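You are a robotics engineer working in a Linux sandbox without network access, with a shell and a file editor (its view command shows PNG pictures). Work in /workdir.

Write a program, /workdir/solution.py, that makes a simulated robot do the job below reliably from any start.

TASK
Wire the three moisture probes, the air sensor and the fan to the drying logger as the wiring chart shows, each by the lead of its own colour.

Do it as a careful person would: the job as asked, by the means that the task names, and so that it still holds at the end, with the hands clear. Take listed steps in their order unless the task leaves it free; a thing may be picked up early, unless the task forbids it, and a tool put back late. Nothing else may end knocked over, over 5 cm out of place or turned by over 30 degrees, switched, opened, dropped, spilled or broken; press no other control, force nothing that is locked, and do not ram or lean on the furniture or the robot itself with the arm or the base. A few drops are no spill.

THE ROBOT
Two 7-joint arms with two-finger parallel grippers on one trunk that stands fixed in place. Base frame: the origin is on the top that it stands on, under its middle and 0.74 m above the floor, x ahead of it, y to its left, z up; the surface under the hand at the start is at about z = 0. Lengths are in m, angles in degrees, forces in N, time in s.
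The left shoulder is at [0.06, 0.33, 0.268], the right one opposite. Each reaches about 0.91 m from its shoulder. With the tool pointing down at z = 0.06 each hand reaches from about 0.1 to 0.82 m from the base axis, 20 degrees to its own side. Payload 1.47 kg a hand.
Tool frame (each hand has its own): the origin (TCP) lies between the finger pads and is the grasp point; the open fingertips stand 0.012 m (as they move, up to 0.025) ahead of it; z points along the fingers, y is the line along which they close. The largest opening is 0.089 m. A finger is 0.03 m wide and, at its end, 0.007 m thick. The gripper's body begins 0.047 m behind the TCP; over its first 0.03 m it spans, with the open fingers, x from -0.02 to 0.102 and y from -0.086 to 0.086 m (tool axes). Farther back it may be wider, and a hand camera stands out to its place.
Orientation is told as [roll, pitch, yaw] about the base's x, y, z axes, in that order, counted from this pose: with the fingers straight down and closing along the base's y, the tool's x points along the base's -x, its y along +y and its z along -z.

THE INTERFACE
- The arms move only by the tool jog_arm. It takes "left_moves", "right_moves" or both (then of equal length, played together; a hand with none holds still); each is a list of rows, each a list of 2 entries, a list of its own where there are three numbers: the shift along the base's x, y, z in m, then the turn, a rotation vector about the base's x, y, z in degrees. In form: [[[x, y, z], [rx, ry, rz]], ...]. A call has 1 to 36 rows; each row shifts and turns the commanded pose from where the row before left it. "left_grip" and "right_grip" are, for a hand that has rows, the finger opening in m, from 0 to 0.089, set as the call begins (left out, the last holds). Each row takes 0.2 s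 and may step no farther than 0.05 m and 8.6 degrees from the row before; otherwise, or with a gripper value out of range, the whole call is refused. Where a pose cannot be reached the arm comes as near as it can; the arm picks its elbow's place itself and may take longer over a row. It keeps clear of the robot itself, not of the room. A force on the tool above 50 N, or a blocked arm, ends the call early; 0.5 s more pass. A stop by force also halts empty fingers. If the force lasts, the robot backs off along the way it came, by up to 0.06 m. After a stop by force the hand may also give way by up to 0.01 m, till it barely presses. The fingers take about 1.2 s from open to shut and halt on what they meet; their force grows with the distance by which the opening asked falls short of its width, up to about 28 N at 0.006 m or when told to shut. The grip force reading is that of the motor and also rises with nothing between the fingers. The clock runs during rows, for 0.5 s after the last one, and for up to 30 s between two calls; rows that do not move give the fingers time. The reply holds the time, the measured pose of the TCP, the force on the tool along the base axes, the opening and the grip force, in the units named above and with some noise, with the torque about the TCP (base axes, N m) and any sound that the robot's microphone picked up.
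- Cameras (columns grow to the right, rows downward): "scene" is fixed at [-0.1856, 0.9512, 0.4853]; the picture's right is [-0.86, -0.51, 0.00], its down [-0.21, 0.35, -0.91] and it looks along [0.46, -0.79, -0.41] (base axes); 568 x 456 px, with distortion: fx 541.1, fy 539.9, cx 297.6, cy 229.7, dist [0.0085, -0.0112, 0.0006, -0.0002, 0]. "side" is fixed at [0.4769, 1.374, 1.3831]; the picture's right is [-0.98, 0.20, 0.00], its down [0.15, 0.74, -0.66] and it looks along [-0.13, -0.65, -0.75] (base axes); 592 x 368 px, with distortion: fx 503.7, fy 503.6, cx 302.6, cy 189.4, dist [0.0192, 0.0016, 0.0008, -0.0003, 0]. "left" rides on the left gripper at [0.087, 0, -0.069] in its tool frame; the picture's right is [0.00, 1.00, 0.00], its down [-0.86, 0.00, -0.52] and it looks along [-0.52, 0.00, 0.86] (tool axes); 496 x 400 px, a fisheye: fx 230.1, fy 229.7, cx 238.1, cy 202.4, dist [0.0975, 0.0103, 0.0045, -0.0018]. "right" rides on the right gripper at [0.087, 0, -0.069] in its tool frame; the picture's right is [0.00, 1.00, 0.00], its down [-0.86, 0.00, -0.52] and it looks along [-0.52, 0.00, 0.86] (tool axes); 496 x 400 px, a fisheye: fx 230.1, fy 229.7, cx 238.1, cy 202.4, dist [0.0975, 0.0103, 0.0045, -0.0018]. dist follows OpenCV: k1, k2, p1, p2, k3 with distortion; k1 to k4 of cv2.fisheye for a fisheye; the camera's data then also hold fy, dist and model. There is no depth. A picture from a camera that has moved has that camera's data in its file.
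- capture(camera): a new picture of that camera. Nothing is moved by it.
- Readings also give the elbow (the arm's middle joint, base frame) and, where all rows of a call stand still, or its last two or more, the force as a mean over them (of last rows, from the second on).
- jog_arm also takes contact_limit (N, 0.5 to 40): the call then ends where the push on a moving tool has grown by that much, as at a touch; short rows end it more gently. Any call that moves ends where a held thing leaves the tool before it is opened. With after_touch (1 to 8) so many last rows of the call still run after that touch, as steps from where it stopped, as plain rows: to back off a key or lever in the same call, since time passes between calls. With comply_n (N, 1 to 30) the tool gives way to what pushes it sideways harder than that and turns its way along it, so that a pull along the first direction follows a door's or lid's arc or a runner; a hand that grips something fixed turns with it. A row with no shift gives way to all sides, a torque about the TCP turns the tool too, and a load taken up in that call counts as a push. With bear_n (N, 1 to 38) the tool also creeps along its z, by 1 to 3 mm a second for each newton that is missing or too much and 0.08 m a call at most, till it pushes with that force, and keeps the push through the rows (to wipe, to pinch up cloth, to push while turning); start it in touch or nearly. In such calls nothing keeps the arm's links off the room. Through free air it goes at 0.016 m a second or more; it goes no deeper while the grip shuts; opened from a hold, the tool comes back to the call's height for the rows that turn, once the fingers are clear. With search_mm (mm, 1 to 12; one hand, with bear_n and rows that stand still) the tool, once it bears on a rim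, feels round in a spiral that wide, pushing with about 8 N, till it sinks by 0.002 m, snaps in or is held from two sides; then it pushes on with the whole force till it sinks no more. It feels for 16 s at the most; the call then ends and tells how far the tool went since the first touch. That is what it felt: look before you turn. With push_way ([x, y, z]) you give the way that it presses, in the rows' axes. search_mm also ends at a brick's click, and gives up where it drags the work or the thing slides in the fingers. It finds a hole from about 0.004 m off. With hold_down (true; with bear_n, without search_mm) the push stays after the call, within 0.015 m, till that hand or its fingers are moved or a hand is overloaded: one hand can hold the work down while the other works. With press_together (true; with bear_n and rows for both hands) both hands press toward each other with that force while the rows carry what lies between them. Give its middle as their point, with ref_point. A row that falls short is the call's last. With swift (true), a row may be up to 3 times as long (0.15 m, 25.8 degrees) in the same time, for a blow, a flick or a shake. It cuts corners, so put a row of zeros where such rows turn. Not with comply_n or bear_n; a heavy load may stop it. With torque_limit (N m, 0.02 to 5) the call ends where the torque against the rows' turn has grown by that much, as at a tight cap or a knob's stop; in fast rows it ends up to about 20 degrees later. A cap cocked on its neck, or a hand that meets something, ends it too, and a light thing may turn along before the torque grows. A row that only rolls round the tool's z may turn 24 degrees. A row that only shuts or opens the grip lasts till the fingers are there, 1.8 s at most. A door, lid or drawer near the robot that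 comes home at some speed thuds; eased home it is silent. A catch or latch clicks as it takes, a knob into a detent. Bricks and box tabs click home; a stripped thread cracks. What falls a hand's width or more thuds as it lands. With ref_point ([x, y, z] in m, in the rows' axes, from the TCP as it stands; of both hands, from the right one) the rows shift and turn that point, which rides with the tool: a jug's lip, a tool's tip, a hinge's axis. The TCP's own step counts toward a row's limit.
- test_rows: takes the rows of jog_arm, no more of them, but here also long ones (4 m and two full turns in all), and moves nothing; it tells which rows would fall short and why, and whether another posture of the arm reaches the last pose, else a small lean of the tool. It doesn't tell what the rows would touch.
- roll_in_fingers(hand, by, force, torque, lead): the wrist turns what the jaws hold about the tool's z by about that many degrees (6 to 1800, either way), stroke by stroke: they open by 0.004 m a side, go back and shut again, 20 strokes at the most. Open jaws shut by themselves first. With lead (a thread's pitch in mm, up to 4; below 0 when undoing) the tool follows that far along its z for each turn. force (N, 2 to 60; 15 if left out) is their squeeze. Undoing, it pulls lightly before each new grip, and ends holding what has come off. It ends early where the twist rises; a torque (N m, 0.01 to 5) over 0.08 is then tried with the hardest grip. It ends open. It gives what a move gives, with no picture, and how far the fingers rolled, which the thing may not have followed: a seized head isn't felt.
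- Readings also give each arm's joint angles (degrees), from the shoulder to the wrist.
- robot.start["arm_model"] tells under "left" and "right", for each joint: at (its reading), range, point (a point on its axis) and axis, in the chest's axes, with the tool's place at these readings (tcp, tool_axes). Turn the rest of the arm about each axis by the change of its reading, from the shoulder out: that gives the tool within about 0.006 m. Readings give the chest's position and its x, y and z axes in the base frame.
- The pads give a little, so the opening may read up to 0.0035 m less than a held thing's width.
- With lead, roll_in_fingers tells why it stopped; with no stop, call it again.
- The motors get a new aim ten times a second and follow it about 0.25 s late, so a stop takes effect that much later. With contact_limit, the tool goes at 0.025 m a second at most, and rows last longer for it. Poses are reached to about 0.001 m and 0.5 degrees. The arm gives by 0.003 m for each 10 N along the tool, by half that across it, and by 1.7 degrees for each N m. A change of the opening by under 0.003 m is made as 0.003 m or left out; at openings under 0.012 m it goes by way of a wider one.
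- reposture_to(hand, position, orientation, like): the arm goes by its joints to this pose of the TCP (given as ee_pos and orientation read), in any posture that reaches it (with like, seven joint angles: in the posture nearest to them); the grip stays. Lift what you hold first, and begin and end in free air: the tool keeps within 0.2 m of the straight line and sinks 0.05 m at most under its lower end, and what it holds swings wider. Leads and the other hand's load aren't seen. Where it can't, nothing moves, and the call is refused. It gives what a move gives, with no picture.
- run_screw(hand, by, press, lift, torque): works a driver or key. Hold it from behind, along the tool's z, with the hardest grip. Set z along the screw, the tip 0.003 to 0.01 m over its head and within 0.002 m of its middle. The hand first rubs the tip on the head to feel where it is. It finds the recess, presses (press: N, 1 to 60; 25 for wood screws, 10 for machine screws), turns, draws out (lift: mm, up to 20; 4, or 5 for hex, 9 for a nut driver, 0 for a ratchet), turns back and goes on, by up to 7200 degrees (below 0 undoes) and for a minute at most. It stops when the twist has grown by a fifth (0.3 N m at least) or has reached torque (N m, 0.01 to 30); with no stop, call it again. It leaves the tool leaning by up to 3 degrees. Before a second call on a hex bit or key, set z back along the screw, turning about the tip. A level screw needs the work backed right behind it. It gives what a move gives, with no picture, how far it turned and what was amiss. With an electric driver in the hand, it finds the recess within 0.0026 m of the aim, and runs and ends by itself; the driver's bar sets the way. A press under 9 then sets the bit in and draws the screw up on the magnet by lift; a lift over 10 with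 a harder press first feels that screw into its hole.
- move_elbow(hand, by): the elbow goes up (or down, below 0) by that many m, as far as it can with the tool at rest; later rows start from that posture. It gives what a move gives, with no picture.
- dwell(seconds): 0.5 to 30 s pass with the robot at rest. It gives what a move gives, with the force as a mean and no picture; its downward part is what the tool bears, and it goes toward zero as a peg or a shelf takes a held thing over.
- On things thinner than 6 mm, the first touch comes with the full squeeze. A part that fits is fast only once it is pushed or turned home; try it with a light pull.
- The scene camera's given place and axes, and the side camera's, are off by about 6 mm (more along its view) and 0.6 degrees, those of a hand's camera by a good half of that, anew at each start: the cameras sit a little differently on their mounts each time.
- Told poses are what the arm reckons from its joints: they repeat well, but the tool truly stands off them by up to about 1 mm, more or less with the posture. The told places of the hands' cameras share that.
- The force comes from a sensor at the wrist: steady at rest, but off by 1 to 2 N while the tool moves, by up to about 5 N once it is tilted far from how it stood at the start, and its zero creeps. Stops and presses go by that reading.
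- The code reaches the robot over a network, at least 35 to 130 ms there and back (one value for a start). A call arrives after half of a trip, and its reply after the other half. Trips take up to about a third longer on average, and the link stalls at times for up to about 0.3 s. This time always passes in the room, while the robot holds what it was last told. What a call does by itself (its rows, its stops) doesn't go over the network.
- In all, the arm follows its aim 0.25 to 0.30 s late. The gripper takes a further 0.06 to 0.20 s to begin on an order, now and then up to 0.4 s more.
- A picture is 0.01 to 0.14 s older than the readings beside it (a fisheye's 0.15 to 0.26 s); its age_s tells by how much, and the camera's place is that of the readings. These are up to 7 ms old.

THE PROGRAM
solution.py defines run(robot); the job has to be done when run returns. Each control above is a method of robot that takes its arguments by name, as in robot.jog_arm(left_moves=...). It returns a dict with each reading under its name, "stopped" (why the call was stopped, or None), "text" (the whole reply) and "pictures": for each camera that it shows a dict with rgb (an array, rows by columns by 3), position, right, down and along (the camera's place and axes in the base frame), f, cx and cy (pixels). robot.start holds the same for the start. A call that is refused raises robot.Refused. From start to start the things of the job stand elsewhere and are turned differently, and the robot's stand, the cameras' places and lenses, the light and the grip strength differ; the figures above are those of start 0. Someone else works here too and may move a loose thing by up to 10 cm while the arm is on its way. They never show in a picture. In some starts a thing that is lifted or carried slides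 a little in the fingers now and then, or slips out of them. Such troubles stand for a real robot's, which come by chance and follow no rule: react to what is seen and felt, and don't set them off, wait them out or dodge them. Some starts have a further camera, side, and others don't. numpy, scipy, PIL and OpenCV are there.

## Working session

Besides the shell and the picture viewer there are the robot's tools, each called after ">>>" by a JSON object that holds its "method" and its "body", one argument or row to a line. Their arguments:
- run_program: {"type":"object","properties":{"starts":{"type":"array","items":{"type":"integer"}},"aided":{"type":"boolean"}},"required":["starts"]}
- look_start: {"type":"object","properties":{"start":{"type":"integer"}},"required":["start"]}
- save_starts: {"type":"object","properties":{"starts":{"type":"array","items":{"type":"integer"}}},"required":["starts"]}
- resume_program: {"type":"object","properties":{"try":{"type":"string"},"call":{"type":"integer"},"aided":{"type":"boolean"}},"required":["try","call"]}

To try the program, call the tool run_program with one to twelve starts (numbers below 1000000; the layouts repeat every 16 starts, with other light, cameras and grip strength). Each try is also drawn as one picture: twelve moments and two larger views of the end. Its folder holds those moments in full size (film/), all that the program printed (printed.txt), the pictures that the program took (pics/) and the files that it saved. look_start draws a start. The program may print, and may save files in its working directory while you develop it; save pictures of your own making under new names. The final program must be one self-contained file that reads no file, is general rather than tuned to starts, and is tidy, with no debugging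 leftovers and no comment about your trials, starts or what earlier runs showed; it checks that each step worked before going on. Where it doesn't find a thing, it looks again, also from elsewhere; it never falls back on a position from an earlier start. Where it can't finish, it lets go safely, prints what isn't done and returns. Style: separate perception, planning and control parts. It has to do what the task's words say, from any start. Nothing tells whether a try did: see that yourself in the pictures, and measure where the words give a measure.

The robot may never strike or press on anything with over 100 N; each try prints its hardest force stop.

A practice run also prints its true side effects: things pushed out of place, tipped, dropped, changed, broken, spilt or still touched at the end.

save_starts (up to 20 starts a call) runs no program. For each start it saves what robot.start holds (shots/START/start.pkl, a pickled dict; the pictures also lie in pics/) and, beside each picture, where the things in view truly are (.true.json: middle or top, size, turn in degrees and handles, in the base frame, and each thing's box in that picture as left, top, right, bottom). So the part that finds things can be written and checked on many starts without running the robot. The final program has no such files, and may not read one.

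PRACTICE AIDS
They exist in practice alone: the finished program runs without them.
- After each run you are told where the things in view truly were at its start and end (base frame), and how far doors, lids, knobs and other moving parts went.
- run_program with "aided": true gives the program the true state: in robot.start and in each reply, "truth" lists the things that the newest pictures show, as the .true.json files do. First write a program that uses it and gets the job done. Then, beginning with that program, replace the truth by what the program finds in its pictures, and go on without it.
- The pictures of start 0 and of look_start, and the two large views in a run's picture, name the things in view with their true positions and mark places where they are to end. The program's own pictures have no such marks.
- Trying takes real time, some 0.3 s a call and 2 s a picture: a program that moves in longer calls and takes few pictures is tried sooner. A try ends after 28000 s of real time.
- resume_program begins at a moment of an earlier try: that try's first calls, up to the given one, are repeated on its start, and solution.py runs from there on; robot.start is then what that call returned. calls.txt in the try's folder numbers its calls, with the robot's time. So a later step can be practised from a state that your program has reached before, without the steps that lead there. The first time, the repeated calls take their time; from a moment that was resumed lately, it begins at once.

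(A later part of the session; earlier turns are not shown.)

>>> {"method": "resume_program", "body": {
  "try": "runs/029_start237",
  "call": 282
}}

```text
start 237: the program ran to its end; ended at 628 s after 39 calls; force stops 0; side effects: none; picture: runs/030_start237/film.png
truly, at the start (base frame, m): blue lead middle [0.121, 0.486, 0.003]; blue plug middle [0.178, 0.59, 0.007], turned -61.0 degrees; blue plug middle [0.239, 0.479, 0.007], turned -61.0 degrees; white lead middle [0.239, 0.371, 0.003]; white plug middle [0.345, 0.423, 0.007], turned -96.0 degrees; white plug middle [0.333, 0.298, 0.007], turned -96.0 degrees; red lead middle [0.238, 0.195, 0.003]; red plug middle [0.338, 0.26, 0.007], turned -89.0 degrees; red plug middle [0.34, 0.134, 0.007], turned -89.0 degrees; black lead middle [0.157, 0.066, 0.003]; black plug middle [0.219, 0.156, 0.007], turned -69.0 degrees; black plug middle [0.263, 0.039, 0.007], turned -69.0 degrees; yellow lead middle [0.229, -0.182, 0.003]; yellow plug middle [0.303, -0.09, 0.007], turned -71.0 degrees; yellow plug middle [0.344, -0.209, 0.007], turned -71.0 degrees; wiring chart middle [0.649, 0.106, 0.169], turned -83.0 degrees
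truly, at the end (base frame, m): blue lead middle [0.121, 0.486, 0.003]; blue plug middle [0.178, 0.59, 0.007], turned -61.0 degrees; blue plug middle [0.239, 0.479, 0.007], turned -61.0 degrees; white lead middle [0.239, 0.371, 0.003]; white plug middle [0.345, 0.423, 0.007], turned -96.0 degrees; white plug middle [0.333, 0.298, 0.007], turned -96.0 degrees; red lead middle [0.213, 0.684, 0.012]; red plug middle [0.33, 0.765, 0.007], turned -90.0 degrees; red plug middle [0.319, 0.667, 0.007], turned 76.0 degrees; black lead middle [0.286, -0.007, 0.018]; black plug middle [0.381, -0.12, 0.04], turned 90.0 degrees; black plug middle [0.385, 0.112, 0.045], turned -90.0 degrees; yellow lead middle [0.229, -0.182, 0.003]; yellow plug middle [0.303, -0.09, 0.007], turned -71.0 degrees; yellow plug middle [0.344, -0.209, 0.007], turned -71.0 degrees; wiring chart middle [0.649, 0.106, 0.169], turned -83.0 degrees
```

```bash
cd /workdir && grep -E "AIM|PUSHED|POKED|STATE" $(ls -d runs/*_start237 | tail -1)/log.txt | sed -E 's/ +/ /g; s/\[ /[/g' | head -36
```

```text
AIM [343.3 -120.4 67.5] [0. -22. -0.] POSE [343.5 -120.3 67.4] [0.2 -22. -0.2] F [-0.6 1.4 -0.2] T [-0.21 -0.07 -0.08] 0.0144
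AIM [358.3 -120.4 67.5] [-0. -22. 0.] POSE [358.6 -120.7 66.8] [0.2 -22. -0.2] F [-0.8 1.1 -0.2] T [-0.15 -0.09 -0.05] 0.0144
AIM [365. -120.2 66.4] [0.2 -21.9 -0.2] POSE [365. -120.2 66.4] [0.2 -21.9 -0.2] F [-1.7 1.2 -0.4] T [-0.13 -0.08 -0.04] 0.0144
AIM [365. -120.2 66.4] [0.2 -21.9 -0.2] POSE [364.9 -120.2 66.9] [0.2 -21.9 -0.1] F [-1.1 1.3 -1.3] T [-0.13 -0.04 -0.05] 0.0144
AIM [367. -120.1 66. ] [0.1 -21.9 -0.2] POSE [365.3 -120.2 66.6] [0.1 -21.8 -0.1] F [-5.4 0.7 0.9] T [-0.16 -0.03 -0.08] 0.0144
AIM [368.9 -120.2 66.3] [0.1 -22. -0.1] POSE [365.3 -120.3 66.7] [0.1 -21.6 0.1] F [-8.4 1.3 1.1] T [-0.12 0.03 -0.03] 0.0144
AIM [370.9 -120.1 66.7] [0. -22.2 -0.2] POSE [365.4 -120. 66. ] [-0.2 -21.6 -0. ] F [-12.4 1.9 1.5] T [-0.11 0.11 -0.02] 0.0144
AIM [370.8 -119.9 67.2] [0.1 -22.4 -0.2] POSE [367.2 -120.2 66.4] [0.2 -22. 0.1] F [-8.8 1.4 0.2] T [-0.14 0.07 -0.05] 0.0144
POKED black False (15.0, 0.0038) 3.9 [-8.1 0.2 0.5]
AIM [370.8 -119.9 67.2] [0.1 -22.4 -0.2] POSE [367.2 -120.2 66.4] [0.2 -22. 0.1] F [-8.8 1.4 0.2] T [-0.14 0.08 -0.04] 0.0144
AIM [372.8 -119.7 67.3] [0. -22.4 -0.2] POSE [367.5 -120. 66.4] [0.1 -21.9 0.1] F [-11.1 0.4 1. ] T [-0.16 0.09 -0.07] 0.0144
AIM [374.8 -119.9 67.7] [-0. -22.4 -0.2] POSE [368.2 -120.1 65.6] [-0.4 -21.8 0.1] F [-13.2 1.4 0.1] T [-0.13 0.19 -0.03] 0.0144
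AIM [376.8 -119.9 67.8] [0.2 -22.5 -0.3] POSE [369.1 -120.2 65.1] [-0.2 -21.7 0.1] F [-16.4 1.8 0.3] T [-0.17 0.22 -0.05] 0.0144
AIM [378.7 -119.6 67.9] [0.3 -22.6 -0.4] POSE [369.6 -120.1 64.7] [-0.3 -21.5 0.1] F [-18.4 1.4 0.3] T [-0.17 0.27 -0.06] 0.0144
AIM [380.7 -119.6 68. ] [0.4 -22.8 -0.4] POSE [369.8 -120.2 63.9] [0.1 -21.5 0.1] F [-20.2 2. -0.8] T [-0.12 0.33 -0.01] 0.0144
AIM [382.2 -119.2 67.7] [0.4 -23. -0.5] POSE [370.7 -120.4 62.9] [-0.2 -21.6 0.2] F [-22.5 0.7 -0.4] T [-0.13 0.36 -0.03] 0.0144
AIM [383.3 -119.4 67.6] [0.5 -23.2 -0.5] POSE [371. -120.4 62.8] [-0.2 -21.5 0.3] F [-23.3 0.6 -0.3] T [-0.14 0.39 -0.03] 0.0144
AIM [384.1 -119.6 67.5] [0.6 -23.3 -0.6] POSE [371.6 -120.4 62.4] [0.3 -21.7 0.2] F [-23.4 2.4 -0.8] T [-0.12 0.41 -0.04] 0.0144
AIM [384.9 -119. 67.3] [0.4 -23.3 -0.8] POSE [372.8 -120.3 62. ] [0.1 -21.8 -0.1] F [-23.2 0.5 -0.5] T [-0.15 0.38 -0.04] 0.0144
AIM [385.8 -119.2 67.2] [0.4 -23.3 -0.7] POSE [373.6 -120.2 62. ] [0.2 -21.8 0. ] F [-23.6 1.9 -1. ] T [-0.1 0.4 -0.02] 0.0144
AIM [386.6 -118.9 66.9] [0.3 -23.3 -0.6] POSE [374.1 -120.2 61.5] [-0.1 -21.8 0.1] F [-23.4 0.6 -0.9] T [-0.17 0.36 -0.07] 0.0144
AIM [387.5 -119.1 66.7] [0.3 -23.3 -0.7] POSE [375. -120.2 61.3] [-0.1 -21.9 0.2] F [-23.6 1.8 -1.4] T [-0.15 0.35 -0.04] 0.0144
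AIM [388.3 -118.8 66.3] [0.4 -23.3 -0.8] POSE [375.9 -120.1 61.3] [-0.1 -21.9 0.1] F [-23.3 0.6 -1. ] T [-0.17 0.33 -0.06] 0.0144
PUSHED black False (24.0, 0.012) 12.6 [-22.5 -0.5 -0.8]
AIM [375.9 -120.1 61.3] [-0.1 -21.9 0.1] POSE [375.9 -120.2 61.3] [0. -21.8 0.1] F [-2.1 3.3 -3. ] T [-0.11 0.01 -0.04] 0.0144
AIM [375.9 -120.1 61.3] [-0.1 -21.9 0.1] POSE [375.8 -120. 62.3] [0. -21.8 0.1] F [-1. 1.4 -0.6] T [-0.17 -0.1 -0.07] 0.0259
AIM [333.3 -120.4 60.3] [0. -22. -0.] POSE [333.3 -121.3 61.1] [0. -21.8 0.2] F [-0.5 1.1 0. ] T [-0.16 -0.06 -0.06] 0.0259
AIM [333.3 -120.4 60.3] [0. -22. -0.] POSE [333.2 -121.4 61. ] [0.3 -22.2 0.1] F [-0.5 1. -0. ] T [-0.15 -0.06 -0.07] 0.01
AIM [343.4 -121.6 61.6] [0.3 -22.2 0.1] POSE [343.4 -121.6 61.6] [0.3 -22.2 0.1] F [-1.1 1.1 0.2] T [-0.15 -0.09 -0.05] 0.01
AIM [343.4 -121.6 61.6] [0.3 -22.2 0.1] POSE [343.4 -121.6 61.7] [0.3 -22.2 0.1] F [-1.1 1.1 0.1] T [-0.15 -0.09 -0.05] 0.01
AIM [345.4 -121.4 61.7] [0.1 -22.1 0.1] POSE [343.8 -121.5 61.4] [0.2 -22.1 0.2] F [-4.9 1. 1.5] T [-0.16 -0.05 -0.04] 0.01
AIM [345.4 -121.3 62.3] [0. -22.1 0. ] POSE [345.1 -121.3 62.7] [0.3 -22.3 -0. ] F [-1.5 1.2 0.4] T [-0.15 -0.08 -0.05] 0.01
AIM [347.5 -121.2 62.6] [-0.1 -21.9 0. ] POSE [347. -121. 63.] [0.1 -21.7 -0.2] F [-2. 2.2 0.9] T [-0.13 -0.06 -0.02] 0.0104
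AIM [347.4 -120.8 62.8] [-0.2 -22. 0.1] POSE [346.9 -120.9 63.1] [-0. -21.8 -0.2] F [-0.9 1.9 0.4] T [-0.14 -0.09 -0.04] 0.01
AIM [349.4 -120.5 62.8] [-0.2 -22.2 0.2] POSE [349. -120.3 63. ] [-0.2 -22.4 -0.1] F [-1.8 1.8 0.4] T [-0.11 -0.09 -0.02] 0.0104
AIM [351.5 -120.3 63.1] [-0.1 -22. 0.2] POSE [351.4 -119.8 63.7] [0.1 -22. -0.1] F [-2.1 1.1 0.6] T [-0.14 -0.09 -0.05] 0.01
```

```bash
cd /workdir && ls && ls -d runs/* | tail -12 && wc -l src/*.py && cat build.sh
```

```text
brief.py
build.sh
cam.py
closeups.py
ctx.py
e1.py
e2.py
ed.py
exl2.py
exlib.py
k2.py
kin.py
model.py
montage.py
pics
prof.py
pv.py
runs
short.sh
shots
solution.py
src
src_012
src_013
src_016
src_019
src_020
start0
summ.py
sv.py
t1.py
t10.py
t11.py
t12.py
t13.py
t14.py
t15.py
t16.py
t17.py
t18.py
t19.py
t2.py
t20.py
t21.py
t22.py
t23.py
t24.py
t25.py
t26.py
t27.py
t28.py
t29.py
t3.py
t30.py
t31.py
t32.py
t33.py
t4.py
t5.py
t6.py
t7.py
t8.py
t9.py
tmp
x_black.py
x_elbow.py
x_rock.py
runs/019_start45
runs/019_start46
runs/019_start47
runs/029_start146
runs/029_start148
runs/029_start160
runs/029_start169
runs/029_start203
runs/029_start222
runs/029_start237
runs/029_start258
runs/030_start237
  317 src/arm.py
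   67 src/dev.py
   17 src/head.py
  240 src/job.py
  180 src/kinem.py
  308 src/plan.py
  172 src/see1.py
  120 src/see2.py
  122 src/see3.py
  121 src/see4.py
 1664 total
#!/bin/bash
# ./build.sh [dev] [extra.py]
cd /workdir
cat src/{head,kinem,see1,see2,see3,see4,plan,arm,job}.py > solution.py
[ "$1" = dev ] && cat src/dev.py >> solution.py
[ -n "$2" ] && cat "$2" >> solution.py
python3 -c "import ast;ast.parse(open('solution.py').read())" && wc -l solution.py
```

```bash
cd /workdir && cat src/arm.py
```

```text
# ----------------------------------------------------------------------------
# Control: the arms
# ----------------------------------------------------------------------------
STILL = [[0.0, 0.0, 0.0], [0.0, 0.0, 0.0]]
FULLY_OPEN = 0.089
PLUG_WIDTHS, CABLE_WIDTHS = (0.012, 0.0156), (0.0015, 0.006)


class Setback(Exception):
    """A step did not work; the job looks again and goes on from what it finds."""


class Snag(Setback):
    """What the hand carries is caught on something."""


class Rig:
    """The link to the robot: keeps the newest readings and the sounds heard."""

    def __init__(self, robot):
        self.robot, self.reading, self.sounds = robot, robot.start, []

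    def call(self, control, **arguments):
        try:
            self.reading = getattr(self.robot, control)(**arguments)
        except self.robot.Refused as refusal:
            raise Setback(f"{control} was refused: {refusal}") from refusal
        self.sounds += [line for line in self.reading["text"].splitlines() if line.startswith("heard")]
        return self.reading["stopped"]


class Arm:
    def __init__(self, rig, side):
        self.rig, self.side = rig, side
        self.chain = Chain(rig.robot.start, side)
        self.outward = np.sign(self.chain.shoulder[1])
        self.mount = np.zeros(6)
        self.aim = self.pose

    def read(self, name):
        return np.array(self.rig.reading[f"{self.side}_{name}"], float)

    @property
    def pose(self):
        return Pose(self.read("ee_pos"), from_angles(*self.read("orientation")))

    @property
    def joints(self):
        return np.radians(self.read("joint angles"))

    @property
    def width(self):
        return float(self.read("width"))

    @property
    def holds_something(self):
        return CABLE_WIDTHS[0] < self.width < OPENING - 0.002

    @property
    def force(self):
        return self.read("mean force" if f"{self.side}_mean force" in self.rig.reading else "force")

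    @property
    def shortfall(self):
        return np.linalg.norm(self.pose.p - self.aim.p)

    def jog(self, *corners, grip=None, rest=0, limit=None, step=0.04):
        """Straight legs through the corners, then `rest` still rows. Tells whether a touch ended it."""
        poses = [self.aim] + subdivide([self.aim, *corners], step)
        rows = [[(b.p - a.p).tolist(), turn_between(a.R, b.R).tolist()] for a, b in zip(poses, poses[1:])]
        rows += [STILL] * rest
        options = {} if limit is None else {"contact_limit": limit}
        if grip is not None:
            options[f"{self.side}_grip"] = grip
        for first in range(0, len(rows), 36):
            if self.rig.call("jog_arm", **{f"{self.side}_moves": rows[first:first + 36]}, **options):
                self.aim = self.pose
                return True
        self.aim = poses[-1]
        return False

    def reposture(self, pose, joints):
        stopped = self.rig.call("reposture_to", hand=self.side, position=pose.p.tolist(),
                                orientation=to_angles(pose.R).tolist(), like=np.degrees(joints).tolist())
        self.aim = self.pose if stopped else pose
        if stopped:
            raise Setback(f"the {self.side} arm was stopped: {stopped}")

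    def swing(self, pose, joints, halvings=2):
        """To a quite different posture, high in free air; by way of the postures in between where it is too far at once."""
        try:
            self.reposture(pose, joints)
        except Setback:
            between = (self.joints + joints) / 2
            (p,), (R,), _, _ = self.chain.forward(between[None])
            if not halvings or self.rig.reading["stopped"] or p[2] < 0.3 or p[0] > 0.55:
                raise
            self.swing(Pose(p, R), between, halvings - 1)
            self.swing(pose, joints, halvings - 1)

    def glide(self, poses, run):
        """Along planned poses by the joints, in as few strides as keep the tool on the path."""
        here = 0
        while here < len(poses) - 1:
            for there in range(len(poses) - 1, here, -1):
                passed = self.chain.forward(np.linspace(run[here], run[there], there - here + 1))[0]
                if np.abs(passed - [pose.p for pose in poses[here:there + 1]]).max() < 0.015:
                    break
            try:
                self.reposture(poses[there], run[there])
            except Setback:
                if self.rig.reading["stopped"] or self.jog(*poses[here + 1:there + 1]):
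                    raise
                self.check_arrival(0.02)
            here = there

    def feel_along(self, poses, limit):
        """Through the poses, and on past any touch that leaves no force behind."""
        free = self.force
        for _ in range(3):
            if not self.jog(*poses, limit=limit):
                return
            self.jog(rest=3)
            if np.linalg.norm(self.force - free) > 0.6 * limit:
                break
            poses = poses[np.argmin([np.linalg.norm(pose.p - self.aim.p) for pose in poses]):]
        raise Snag(f"the {self.side} hand was held up")

    def creep(self, corners, limit):
        """Through the corners with something in the fingers, slowly and feeling for a snag."""
        poses = [self.aim] + subdivide([self.aim, *corners])
        run = self.chain.track(poses, self.joints[None])[0]
        for here in range(0, len(poses) - 1, 4):
            there = min(here + 4, len(poses) - 1)
            self.feel_along(poses[here + 1:there + 1], limit)
            if not self.holds_something:
                raise Setback(f"the {self.side} hand lost its hold")
            if run is not None and (np.abs(self.joints - run[there]).max() > 0.35 or self.shortfall > 0.004):
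                with suppress(Setback):
                    self.reposture(poses[there], run[there])
            self.check_arrival(0.02)

    def check_arrival(self, tolerance=0.004):
        if self.shortfall > tolerance:
            self.aim = self.pose
            raise Setback(f"the {self.side} arm fell short")

    def settle(self, pose):
        """Exactly to a pose nearby in free air, and at rest."""
        self.aim = self.pose
        self.jog(pose, rest=3)
        self.check_arrival()

    def travel(self, pose, *onward):
        """Empty-handed over the devices to a pose, in a posture that can go on through the onward corners."""
        if self.aim.p[2] < TRAVEL_HEIGHT - 0.005:
            self.jog(self.aim.at_height(TRAVEL_HEIGHT))
        above = pose.raised_to(TRAVEL_HEIGHT)
        later = subdivide([above, pose, *onward], 0.06, 12.0)
        way = [self.aim] + subdivide(round_columns(self.aim, above))
        run, cost = self.chain.track(way + later, self.joints[None])
        if cost > 0.8:
            leave, arrive = (Pose(np.array([COLUMN_LANE, self.outward * max(0.0, self.outward * end.p[1]), 0.33]), end.R)
                             for end in (self.aim, above))
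            fresh_way = [arrive] + subdivide([arrive, above])
            fresh_run, fresh_cost = self.chain.route(fresh_way + later)
            if fresh_cost < cost - 0.4:
                self.jog(leave)
                self.swing(arrive, fresh_run[0])
                way, run = fresh_way, fresh_run
        if run is None:
            raise Setback(f"the {self.side} arm cannot get there")
        self.glide(way, run)
        self.jog(pose, rest=2)

    def touch_down(self, pose):
        """Down to where the fingertips meet the table under a grasp pose, and 1 mm up. Tells how much higher that is."""
        if not all(self.jog(pose.shifted(0.008 * UP), limit=3.0) for _ in range(3)):  # a cable gives way to a second push
            self.check_arrival()
            self.jog(pose.shifted(-0.005 * UP), limit=3.0, step=0.002)
        self.jog(self.aim.shifted(0.001 * UP), rest=1)
        return self.pose.p[2] - pose.p[2]

    def grip(self, narrowest, widest):
        self.jog(grip=0.0, rest=5)
        width = self.width
        if not narrowest < width < widest:
            self.jog(grip=OPENING, rest=4)
            raise Setback(f"the {self.side} fingers closed to {1000 * width:.1f} mm")

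    def let_go(self):
        """Takes the load off, opens and rises."""
        self.jog(self.pose, rest=1)
        self.jog(grip=OPENING, rest=4)
        self.jog(self.aim.raised_to(HOVER))
        self.jog(self.aim.raised_to(TRAVEL_HEIGHT), grip=FULLY_OPEN, rest=2)


# ----------------------------------------------------------------------------
# Control: a plug into its socket
# ----------------------------------------------------------------------------
POKES = [(0, 0), (0, 2), (0, -2), (0, 4), (2, 1), (-2, 1), (2, -1), (-2, -1), (0, -4), (0, 6)]  # mm left, up
ROCKING = (-4.0, -4.0, 12.0, 4.0, -8.0)  # degrees nose down, each from the last
ENTRY_PUSH, GRIP_PUSH, FIRM_PUSH = 15.0, 24.0, 42.0  # N: to enter, with the fingers on the body, and from behind it


class Insertion:
    """Feels a plug into its socket and keeps the socket's state. `at_mouth` is the tool's pose with the pin's tip at the mouth."""

    def __init__(self, arm, row, socket, at_mouth):
        self.arm, self.row, self.socket, self.at_mouth = arm, row, socket, at_mouth
        self.pin = PIN_LENGTH[socket.lead]
        self.sounds_before = len(arm.rig.sounds)
        self.take_zero()

    def take_zero(self):
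        self.zero_force, self.zero_torque = self.arm.force, self.arm.read("torque")

    @property
    def depth(self):
        return (self.arm.pose.p - self.at_mouth.p) @ self.row.ahead

    @property
    def load(self):
        return (self.zero_force - self.arm.force) @ self.row.ahead

    @property
    def snapped(self):
        return any("snap" in sound for sound in self.arm.rig.sounds[self.sounds_before:])

    @property
    def wedged(self):
        """Whether a push that went no further ended between the device's face and the socket's spring."""
        return not self.snapped and 0.008 < self.depth < self.pin - 0.012

    def at_depth(self, depth):
        return self.arm.pose.shifted((depth - self.depth) * self.row.ahead)

    def enter(self):
        """Pokes round the expected place till the pin's tip goes in."""
        arm, ahead, entered = self.arm, self.row.ahead, 0.4 * self.pin
        for left, up in POKES:
            spot = self.at_mouth.shifted((left * self.row.left + up * UP) / 1000)
            if arm.jog(spot.shifted(-0.005 * ahead), limit=4.0, step=0.004, rest=3):
                break
            self.take_zero()
            arm.jog(spot.shifted(entered * ahead), limit=4.0, step=0.001)
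            if arm.width < PLUG_WIDTHS[0]:
                break
            self.work_in(ENTRY_PUSH, entered)
            if self.depth > entered or self.snapped:
                return
            arm.jog(self.at_depth(-0.005))
        arm.jog(self.at_depth(-STAND_OFF))
        raise Setback(f"the {self.socket.lead} plug did not find its socket")

    def push(self, most_force, most_depth):
        """Pushes straight in, giving way sideways, up to a limit or, once the plug has snapped, up to its stop."""
        arm, ahead, latched = self.arm, self.row.ahead, False
        arm.jog(rest=3)
        for _ in range(60):
            if self.snapped and not latched:
                latched, most_force, most_depth = True, min(self.load + 7.0, FIRM_PUSH), self.depth + 0.0025
            if self.load > most_force or self.depth > most_depth:
                return
            pose, force = arm.pose, arm.force - self.zero_force
            sideways = force + self.load * ahead
            lever = pose.p - self.socket.mouth - 0.3 * self.pin * ahead
            moment = arm.read("torque") - self.zero_torque + np.cross(lever, force)
            turn = 1.5 * (moment - (moment @ ahead) * ahead) + 0.5 * turn_between(pose.R, self.at_mouth.R)
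            advance = min(0.002, 0.0005 + 0.00025 * (most_force - self.load)) * (np.linalg.norm(sideways) < 1.5)
            shift = advance * ahead + 0.00035 * sideways + np.cross(np.radians(turn), lever)
            if arm.jog(Pose(arm.aim.p + shift, turned(turn) @ arm.aim.R), rest=3):
                return

    def work_in(self, most_force, most_depth):
        """Pushes the held plug in. One that hangs askew in the fingers wedges, and is rocked straight."""
        self.push(most_force, most_depth)
        for tilt in ROCKING:
            if self.depth > most_depth or not self.wedged:
                return
            self.at_mouth = self.at_mouth.swung(self.socket.mouth, tilt * self.row.left)
            self.arm.jog(self.arm.aim.swung(self.socket.mouth, tilt * self.row.left), limit=12.0, step=0.001)
            self.push(most_force, most_depth)

    def push_from_behind(self):
        """With the fingers round the cable, pushes on the back of the plug's body."""
        arm, butting = self.arm, self.pin - BODY_LENGTH + FINGER_GAP
        arm.jog(grip=0.0095, rest=6)
        self.take_zero()
        arm.jog(self.at_depth(butting), limit=4.0, step=0.0015)
        self.push(FIRM_PUSH, butting + 0.004)
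        if self.snapped or (self.load > GRIP_PUSH and self.depth > butting - 0.0005):
            self.socket.state = "home"
        elif self.load < 4.0:
            self.socket.state = "empty"
        arm.jog(self.at_depth(self.depth - 0.002))

    def seat(self, behind):
        """The held plug from in front of the socket to home. `behind` stands for at_mouth where the grip is too weak for that."""
        arm = self.arm
        self.enter()
        self.work_in(GRIP_PUSH, self.pin + 0.0025)
        if self.wedged:
            arm.jog(self.at_depth(-STAND_OFF), step=0.002)
            raise Setback(f"the {self.socket.lead} plug wedged in its socket")
        self.socket.state = "partly"
        arm.jog(arm.pose, rest=1)
        arm.jog(grip=OPENING, rest=4)
        if self.snapped:
            self.socket.state = "home"
            return
        self.at_mouth = behind
        arm.jog(self.at_depth(-BODY_LENGTH), behind.shifted(-BODY_LENGTH * self.row.ahead), limit=4.0)
        self.push_from_behind()
```

```bash
cd /workdir && cat src/job.py && cat src/dev.py && cat x_black.py
```

```text
# ----------------------------------------------------------------------------
# The job
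# ----------------------------------------------------------------------------
MOST_MOVES = 40
SURVEY_SHIFTS = ((0.0, 0.0), (0.04, 0.1), (-0.07, -0.1))  # ahead, left: other places to look from


class Job:
    def __init__(self, robot):
        self.rig = Rig(robot)
        self.arms = [Arm(self.rig, side) for side in ("left", "right")]
        self.at_work = sorted(self.arms, key=lambda arm: -arm.outward * arm.aim.p[1])
        self.bench, self.table, self.tried = None, None, []

    # Looking

    def park(self, but=None):
        for arm in [arm for arm in self.at_work if arm is not but]:
            arm.travel(tool_pose([COLUMN_LANE, 0.8 * arm.outward, 0.4], 10.0 * arm.outward))
        self.at_work = [but] if but else []

    def look(self, arm):
        picture = self.rig.robot.capture(camera=arm.side)["pictures"][arm.side]
        return View(picture, arm.side, arm.width, arm.mount)

    def look_from(self, stations):
        """Views from those of the (arm, pose) stations that can be reached."""
        views = []
        for arm in sorted(self.arms, key=lambda arm: arm not in self.at_work):
            poses = [pose for owner, pose in stations if owner is arm]
            while poses:
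                poses.sort(key=lambda pose: -np.linalg.norm(pose.p - arm.aim.p))
                pose = poses.pop()
                try:
                    self.park(but=arm)
                    arm.travel(pose)
                    views.append(self.look(arm))
                except Setback as setback:
                    print(f"A view is left out: {setback}.")
        return views

    def station(self, ahead, left, height, lean):
        """A pose to look from, with the arm that is best placed for it."""
        pose = tool_pose(self.bench.row.point(ahead, left, height), self.bench.row.yaw, lean)
        return max(self.arms, key=lambda arm: arm.outward * pose.p[1] + 0.24 * (arm in self.at_work)), pose

    def find_sockets(self):
        views = []
        for _, shift in SURVEY_SHIFTS:
            views += self.look_from([(arm, tool_pose([0.30, arm.outward * y + shift / 2, TRAVEL_HEIGHT], 0.0, 20.0))
                                     for arm in self.arms for y in (0.6, 0.4, 0.2, 0.0)])
            holes = locate_holes(views)[0]
            if len(holes) < 3:
                continue
            row, stations = fit_row(holes)[0], []
            for arm in self.arms:
                outward = arm.outward * row.local(holes)[:, 1]
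                inner, outer = max(outward.min(), -0.15), max(outward.max() + 0.06, 0.0)
                for k, place in enumerate(np.linspace(inner, outer, max(3, round((outer - inner) / 0.12)))):
                    stations.append((arm, tool_pose(row.point(-0.1, arm.outward * place - shift / 2, 0.14), row.yaw + 18.0 * (-1) ** k, 20.0)))
            views += self.look_from(stations)
            holes, mounts = locate_holes(views)
            row = fit_row(holes)[0]
            sockets = name_sockets(views, row, holes)
            if sockets_complete(sockets):
                for arm in self.arms:
                    arm.mount = mounts.get(arm.side, arm.mount)
                self.bench = Bench(row, sockets, [arm.chain.shoulder for arm in self.arms])
                return
        raise Setback("the sockets were not all found")

    def read_wiring(self):
        bench = self.bench
        for ahead, left in itertools.product((-0.03, -0.09), (-0.16, -0.06, -0.26, 0.06, 0.18)):
            for view in self.look_from([self.station(ahead, bench.middle + left, 0.34, 50.0)]):
                wiring = read_chart(view, bench.row, bench.logger)
                if wiring:
                    for socket in bench.sockets:
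                        socket.lead = socket.device
                    for colour, socket in wiring.items():
                        socket.lead = colour
                    return
        raise Setback("the wiring chart could not be read")

    def survey(self, ahead, left):
        """Looks over the whole table, and checks on the plugs that are in."""
        bench = self.bench
        pictures = [Shares(view) for view in self.look_from(
            [self.station(ahead - 0.02, bench.middle + left + offset, 0.24, -15.0) for offset in (-0.5, -0.25, 0.0, 0.25, 0.5)])]
        if not pictures:
            raise Setback("the table could not be looked at")
        self.table = Table(bench, pictures)
        for socket in [socket for socket in bench.sockets if socket.state != "empty"]:
            seen = seating(nearest_picture(pictures, socket.mouth), bench.row, socket)
            if seen != "home" and self.may_be_out(socket):
                for view in self.look_from([self.station(-0.02, bench.left_of(socket.mouth), TRAVEL_HEIGHT, -15.0)]):
                    seen = seating(Shares(view), bench.row, socket)
                if seen != "home":
                    socket.state = seen
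                    self.table = Table(bench, pictures)

    def may_be_out(self, socket):
        """Other cables can hide a plug that snapped home, so it takes a second sign to doubt it."""
        free_ends = sum(end.state == "empty" for end in self.bench.ends(socket.lead))
        return (socket.state != "home" or any("pop" in sound for sound in self.rig.sounds)
                or len(self.table.loose_plugs(socket.lead)) > free_ends)

    # Handling

    def take_plug(self, move):
        """Looks at the plug from close by and grips it. Tells how much higher than planned the hand holds it."""
        arm = move.arm
        plug = fit_plug(Shares(self.look(arm)), move.colour, move.plug.centre, 10, move.plug.yaw + np.arange(-16, 17, 8))
        grasp = hand_on_plug(plug.centre, plug.yaw, move.lean)
        if plug.score < LEAST_SCORE or not hand_clear(self.bench, [grasp], margin=0.0):
            raise Setback(f"the {move.colour} plug is not where it was seen")
        arm.settle(grasp.at_height(HOVER))
        higher = arm.touch_down(grasp)
        if higher > 0.008:
            raise Setback(f"something lies under the fingers at the {move.colour} plug")
        arm.grip(PLUG_WIDTHS[0], 0.02)
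        return higher

    def reach_socket(self, move):
        if all(move.arm.jog(move.grasp, limit=3.0, rest=3) for _ in range(2)):
            raise Setback(f"something is in the way at the {move.colour} lead's socket")
        move.arm.check_arrival()

    def lay(self, arm, down):
        """Carries what the hand holds to a place on the table."""
        arm.creep(level_carry(self.bench, arm.aim, down) or [arm.aim.raised_to(TRAVEL_HEIGHT), down.at_height(TRAVEL_HEIGHT)], 5.0)
        arm.touch_down(down)

    def plug_in(self, move):
        arm, row = move.arm, self.bench.row
        higher = self.take_plug(move)
        last_end = all(end.state != "empty" for end in self.bench.ends(move.colour) if end is not move.socket)
        if higher > (0.0045 if last_end else 0.0025) or arm.width > PLUG_WIDTHS[1]:
            raise Setback(f"the {move.colour} plug is not held squarely")
        arm.creep([arm.aim.at_height(HOVER), *move.path[1:]], 5.0)
        at_mouth = hand_at_socket(row, move.socket, 0.0, move.lean).shifted(higher * UP)
        arm.settle(at_mouth.shifted(-STAND_OFF * row.ahead))
        Insertion(arm, row, move.socket, at_mouth).seat(hand_behind_plug(row, move.socket, move.lean))

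    def shift(self, move):
        self.take_plug(move)
        self.lay(move.arm, move.path[-1])

    def stow(self, move):
        self.take_plug(move)
        move.arm.creep([move.arm.aim.at_height(HOVER), *move.path[1:-1]], 5.0)
        move.arm.touch_down(move.path[-1])

    def unplug(self, move):
        arm = move.arm
        self.reach_socket(move)
        arm.grip(*PLUG_WIDTHS)
        if arm.jog(move.path[0], step=0.002, rest=3) or arm.width < PLUG_WIDTHS[0]:
            raise Setback(f"the {move.colour} plug did not come out")
        move.socket.state = "empty"
        self.lay(arm, move.path[-1])

    def tow(self, move):
        arm = move.arm
        arm.settle(move.grasp.at_height(HOVER))
        if arm.touch_down(move.grasp) > 0.01:
            raise Setback(f"something lies under the fingers at the {move.colour} cable")
        arm.grip(*CABLE_WIDTHS)
        arm.creep(move.path, 4.0)

    def press(self, move):
        self.reach_socket(move)
        row = self.bench.row
        Insertion(move.arm, row, move.socket, hand_behind_plug(row, move.socket, move.lean)).push_from_behind()

    def put_down(self, move, snagged):
        """Lays what the hand holds on the table: on a clear place, else right below or where it came from."""
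        arm = move.arm
        if move.plug and not snagged:
            for place in Planner(self.table, self.arms, self.tried).laying_places(arm, move)[:2]:
                with suppress(Setback):
                    return self.lay(arm, place)
        below = tool_pose([*arm.aim.p[:2], move.grasp.p[2]], to_angles(arm.aim.R)[2], move.lean)
        for place in (below, below.shifted(-0.06 * self.bench.row.ahead), move.grasp):
            with suppress(Setback):
                if hand_clear(self.bench, subdivide([arm.aim, place.at_height(arm.aim.p[2]), place]), margin=0.0):
                    arm.jog(place.at_height(arm.aim.p[2]), limit=5.0)
                    if arm.touch_down(place) < 0.04:
                        return
        if not snagged and all(end.state == "empty" for end in self.bench.ends(move.colour)):
            with suppress(Setback):  # the arm is cornered, and a lead that is free at both ends can ride through a change of posture
                arm.travel(move.grasp.at_height(HOVER), move.grasp)
                arm.touch_down(move.grasp)

    def perform(self, move):
        arm = move.arm
        try:
            self.park(but=arm)
            arm.jog(grip=OPENING, rest=1)
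            arm.travel(move.grasp.at_height(HOVER), move.grasp, *move.path)
            {"plug in": self.plug_in, "press": self.press, "unplug": self.unplug,
             "shift": self.shift, "stow": self.stow, "tow": self.tow}[move.kind](move)
        except Setback as setback:
            print(f"Trying again: {setback}.")
            if arm.holds_something and (move.socket is None or move.socket.state == "empty"):
                self.put_down(move, isinstance(setback, Snag))
        self.tried.append(move)
        arm.let_go()

    def wire(self):
        self.park()
        self.find_sockets()
        self.read_wiring()
        in_vain = 0
        for _ in range(MOST_MOVES):
            self.survey(*SURVEY_SHIFTS[in_vain])
            if not self.bench.open_leads():
                return
            move = Planner(self.table, self.arms, self.tried).best_move()
            in_vain = 0 if move else in_vain + 1
            if in_vain == len(SURVEY_SHIFTS):
                raise Setback("no way was found to take hold of the remaining leads")
            if move:
                self.perform(move)


def run(robot):
    job = Job(robot)
    try:
        job.wire()
    except Setback as setback:
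        print(f"Giving up: {setback}.")
    try:
        job.park()
    except Setback as setback:
        print(f"The hands are not parked: {setback}.")
    undone = job.bench.open_leads() if job.bench and job.table else COLOURS
    print(f"Not wired: the {', '.join(undone)} lead(s)." if undone else "All five leads are plugged in as the chart shows.")


_LOG = open("log.txt", "w")
def log(*a):
    _LOG.write(" ".join(str(x) for x in a) + "\n"); _LOG.flush()
np.set_printoptions(suppress=True, precision=4, linewidth=200)
_call = Rig.call
_N = [0]
def _logged(self, control, **arguments):
    try:
        out = _call(self, control, **arguments)
    except Setback as e:
        log("   REFUSED", e, np.round(arguments.get("position", 0), 3), np.round(arguments.get("like", 0))); raise
    r = self.reading; _N[0] += 1
    h = arguments.get("hand") or ("left" if "left_moves" in arguments else "right")
    extra = {k: v for k, v in arguments.items() if k in ("contact_limit", "left_grip", "right_grip", "bear_n", "search_mm")}
    log("   ", control[:3], h[0], r["time"], r[h + "_ee_pos"], r[h + "_orientation"], "F", r.get(h + "_mean force", r[h + "_force"]), "w", r[h + "_width"],
        np.round(r[h + "_joint angles"]).astype(int).tolist(), extra or "", (r["stopped"] or "")[:110], [l for l in r["text"].split("\n") if l.startswith("heard") or "short" in l] or "")
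    return out
Rig.call = _logged

import pickle, time as _time, traceback
def _wrap(cls, name, after=None, before=None):
    f = getattr(cls, name) if isinstance(cls, type) else cls[name]
    def g(*a, **k):
        if before: before(*a, **k)
        out = f(*a, **k)
        if after: after(out, *a, **k)
        return out
    if isinstance(cls, type): setattr(cls, name, g)
    else: cls[name] = g
def print(*a): log("PRINT", *a)
_V = [0]
def _looked(v, job, arm):
    _V[0] += 1; log("LOOK", _V[0], arm.side, job.rig.reading["time"], arm.pose.p)
_wrap(Job, "look", _looked)
def _sockets(out, job):
    log("SOCKETS", [(s.device[:3], (s.mouth * 1000).round(1).tolist()) for s in job.bench.sockets], {a.side: np.r_[a.mount[:3] * 1000, a.mount[3:]].round(2).tolist() for a in job.arms})
_wrap(Job, "find_sockets", _sockets)
def _wiring(out, job):
    log("WIRING", [s.lead for s in job.bench.sockets]); pickle.dump(dict(row=(job.bench.row.origin, job.bench.row.yaw), sockets=[vars(s) for s in job.bench.sockets], mounts={a.side: a.mount for a in job.arms}), open("bench.pkl", "wb"))
_wrap(Job, "read_wiring", _wiring)
_S = [0]
def _survey(out, job, *a):
    _S[0] += 1
    log("SURVEY", _S[0], job.rig.reading["time"], "".join(s.state[0] for s in job.bench.sockets), {c: [(p.centre[:2].round(3).tolist(), round(p.yaw), round(float(p.score), 2), p.clutter) for p in ps] for c, ps in job.table.plugs.items()})
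    t = job.table; best = np.full(t.points.shape[:2], 9.0); im = np.zeros(t.points.shape, np.float32)
    for sh in t.pictures:
        rgb, ok = sh.view.sample(t.points); d = np.where(ok, np.abs(t.points[..., 1] - sh.view.place[1]), 9); k = d < best; im[k] = rgb[k]; best[k] = d[k]
    cv2.imwrite("map%02d.png" % _S[0], np.clip(im * 1.25, 0, 255).astype(np.uint8)[::-1, ::-1, ::-1])
_wrap(Job, "survey", _survey)
def _move(job, m):
    log("MOVE", job.rig.reading["time"], m.kind, m.colour, m.arm.side, "lean", m.lean, "at", m.grasp.p, "to", m.socket and (m.socket.device, m.socket.mouth), "hang" if max(c.p[2] for c in m.path) > 0.6 else "", m.path[3].p if max(c.p[2] for c in m.path) > 0.6 else m.path[-1].p)
_wrap(Job, "perform", before=_move)
_wrap(globals(), "protrusion", lambda out, sh, row, s: log("PROT", s.lead, s.device, out and round(out * 1000, 1)))
_wrap(Job, "take_plug", lambda out, job, m: log("TAKEN", round(out * 1000, 2), m.arm.width))
def _fit(out, sh, *a):
    if sh.view.place[2] < 0.22: log("CLOSE", out.colour, out.centre, round(out.yaw, 1), round(out.score, 2), clutter_at(sh, out))
_wrap(globals(), "fit_plug", _fit)
_wrap(Insertion, "enter", lambda out, i: log("ENTERED", i.socket.lead, round(i.depth * 1000, 1)))
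_wrap(Insertion, "push", lambda out, i, *a: log("PUSHED" if a[0] > 20 else "POKED", i.socket.lead, i.snapped, a, round(i.depth * 1000, 1), (i.arm.force - i.zero_force).round(1)))
_run = run
def run(robot):
    import builtins
    try: _run(robot)
    except Exception: log(traceback.format_exc()); builtins.print(traceback.format_exc()[-400:])
    log("CPU", _time.process_time(), "MB", __import__("resource").getrusage(0).ru_maxrss // 1024)
MODEL= {'arm_model': {'left': {'at': [75.47, -24.24, -50.58, 122.49, -19.25, 74.49, -147.17], 'range': [[-175.0, 175.0], [-116.0, 118.0], [-175.0, 175.0], [-3.0, 181.0], [-175.0, 175.0], [-95.0, 178.0], [-175.0, 175.0]], 'point': [[0.06, 0.33, 0.0], [0.06, 0.33, 0.0], [0.0298, 0.4464, 0.2672], [0.0767, 0.4272, 0.2809], [0.3841, 0.2588, 0.2589], [0.3841, 0.2588, 0.2589], [0.4477, 0.2177, 0.1617]], 'axis': [[0.0, 0.0, -1.0], [0.968, 0.2509, 0.0], [0.103, -0.3974, -0.9118], [0.438, 0.8412, -0.3171], [-0.8086, 0.5228, 0.2699], [0.5431, 0.8397, 0.0004], [0.0019, -0.0017, 1.0]], 'slides': [False, False, False, False, False, False, False], 'tcp': [0.4474, 0.218, 0.0119], 'tool_axes': [[-1.0, 0.0011, 0.0019], [0.0011, 1.0, 0.0017], [-0.0019, 0.0017, -1.0]]}, 'right': {'at': [60.61, -23.78, -22.26, 119.83, -8.91, 82.48, -138.69], 'range': [[-175.0, 175.0], [-116.0, 118.0], [-175.0, 175.0], [-3.0, 181.0], [-175.0, 175.0], [-95.0, 178.0], [-175.0, 175.0]], 'point': [[0.06, -0.33, 0.0], [0.06, -0.33, 0.0], [0.002, -0.433, 0.2682], [0.0412, -0.404, 0.2877], [0.3119, -0.1824, 0.3186], [0.3119, -0.1824, 0.3186], [0.369, -0.1324, 0.2216]], 'axis': [[0.0, 0.0, 1.0], [-0.8713, 0.4907, 0.0], [-0.1979, -0.3514, 0.9151], [-0.6363, 0.7562, 0.1528], [0.7453, 0.6537, -0.1314], [-0.6595, 0.7517, -0.0008], [0.0002, -0.001, -1.0]], 'slides': [False, False, False,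 False, False, False, False], 'tcp': [0.369, -0.1326, 0.0718], 'tool_axes': [[-1.0, 0.0009, -0.0002], [0.0009, 1.0, -0.001], [0.0002, -0.001, -1.0]]}}, 'chest position': [0.0001, 0.0002, 0.2681], 'chest axes': [[1.0, 0.0004, 0.0], [-0.0004, 1.0, 0.0], [0.0, 0.0, 1.0]]}
_jog = Arm.jog
def _j(self, *a, **k):
    out = _jog(self, *a, **k); log("AIM", (self.aim.p * 1000).round(1), to_angles(self.aim.R).round(1), "POSE", (self.pose.p * 1000).round(1), to_angles(self.pose.R).round(1), "F", self.force.round(1), "T", self.read("torque"), self.width); return out
Arm.jog = _j
def run(robot):
    class R:
        Refused = robot.Refused
        start = {**robot.start, **MODEL}
        def __getattr__(s, k): return getattr(robot, k)
    rig = Rig(R()); arm = Arm(rig, "right")
    mouth, higher = ([0.40007, -0.12039, 0.04478], 0.0002) if arm.pose.p[1] > -0.2 else ([0.39883, -0.31996, 0.04523], 0.0)
    row = Row(np.array([mouth[0], 0.0, 0.0]), 0.0); socket = Socket(np.array(mouth), "black", None, "black")
    at_mouth = hand_at_socket(row, socket, 0.0, 22.0).shifted(higher * UP)
    try:
        arm.settle(at_mouth.shifted(-STAND_OFF * row.ahead))
        Insertion(arm, row, socket, at_mouth).seat(hand_behind_plug(row, socket, 22.0))
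    except Exception: log(traceback.format_exc())
    log("STATE", socket.state)
    arm.let_go()
```

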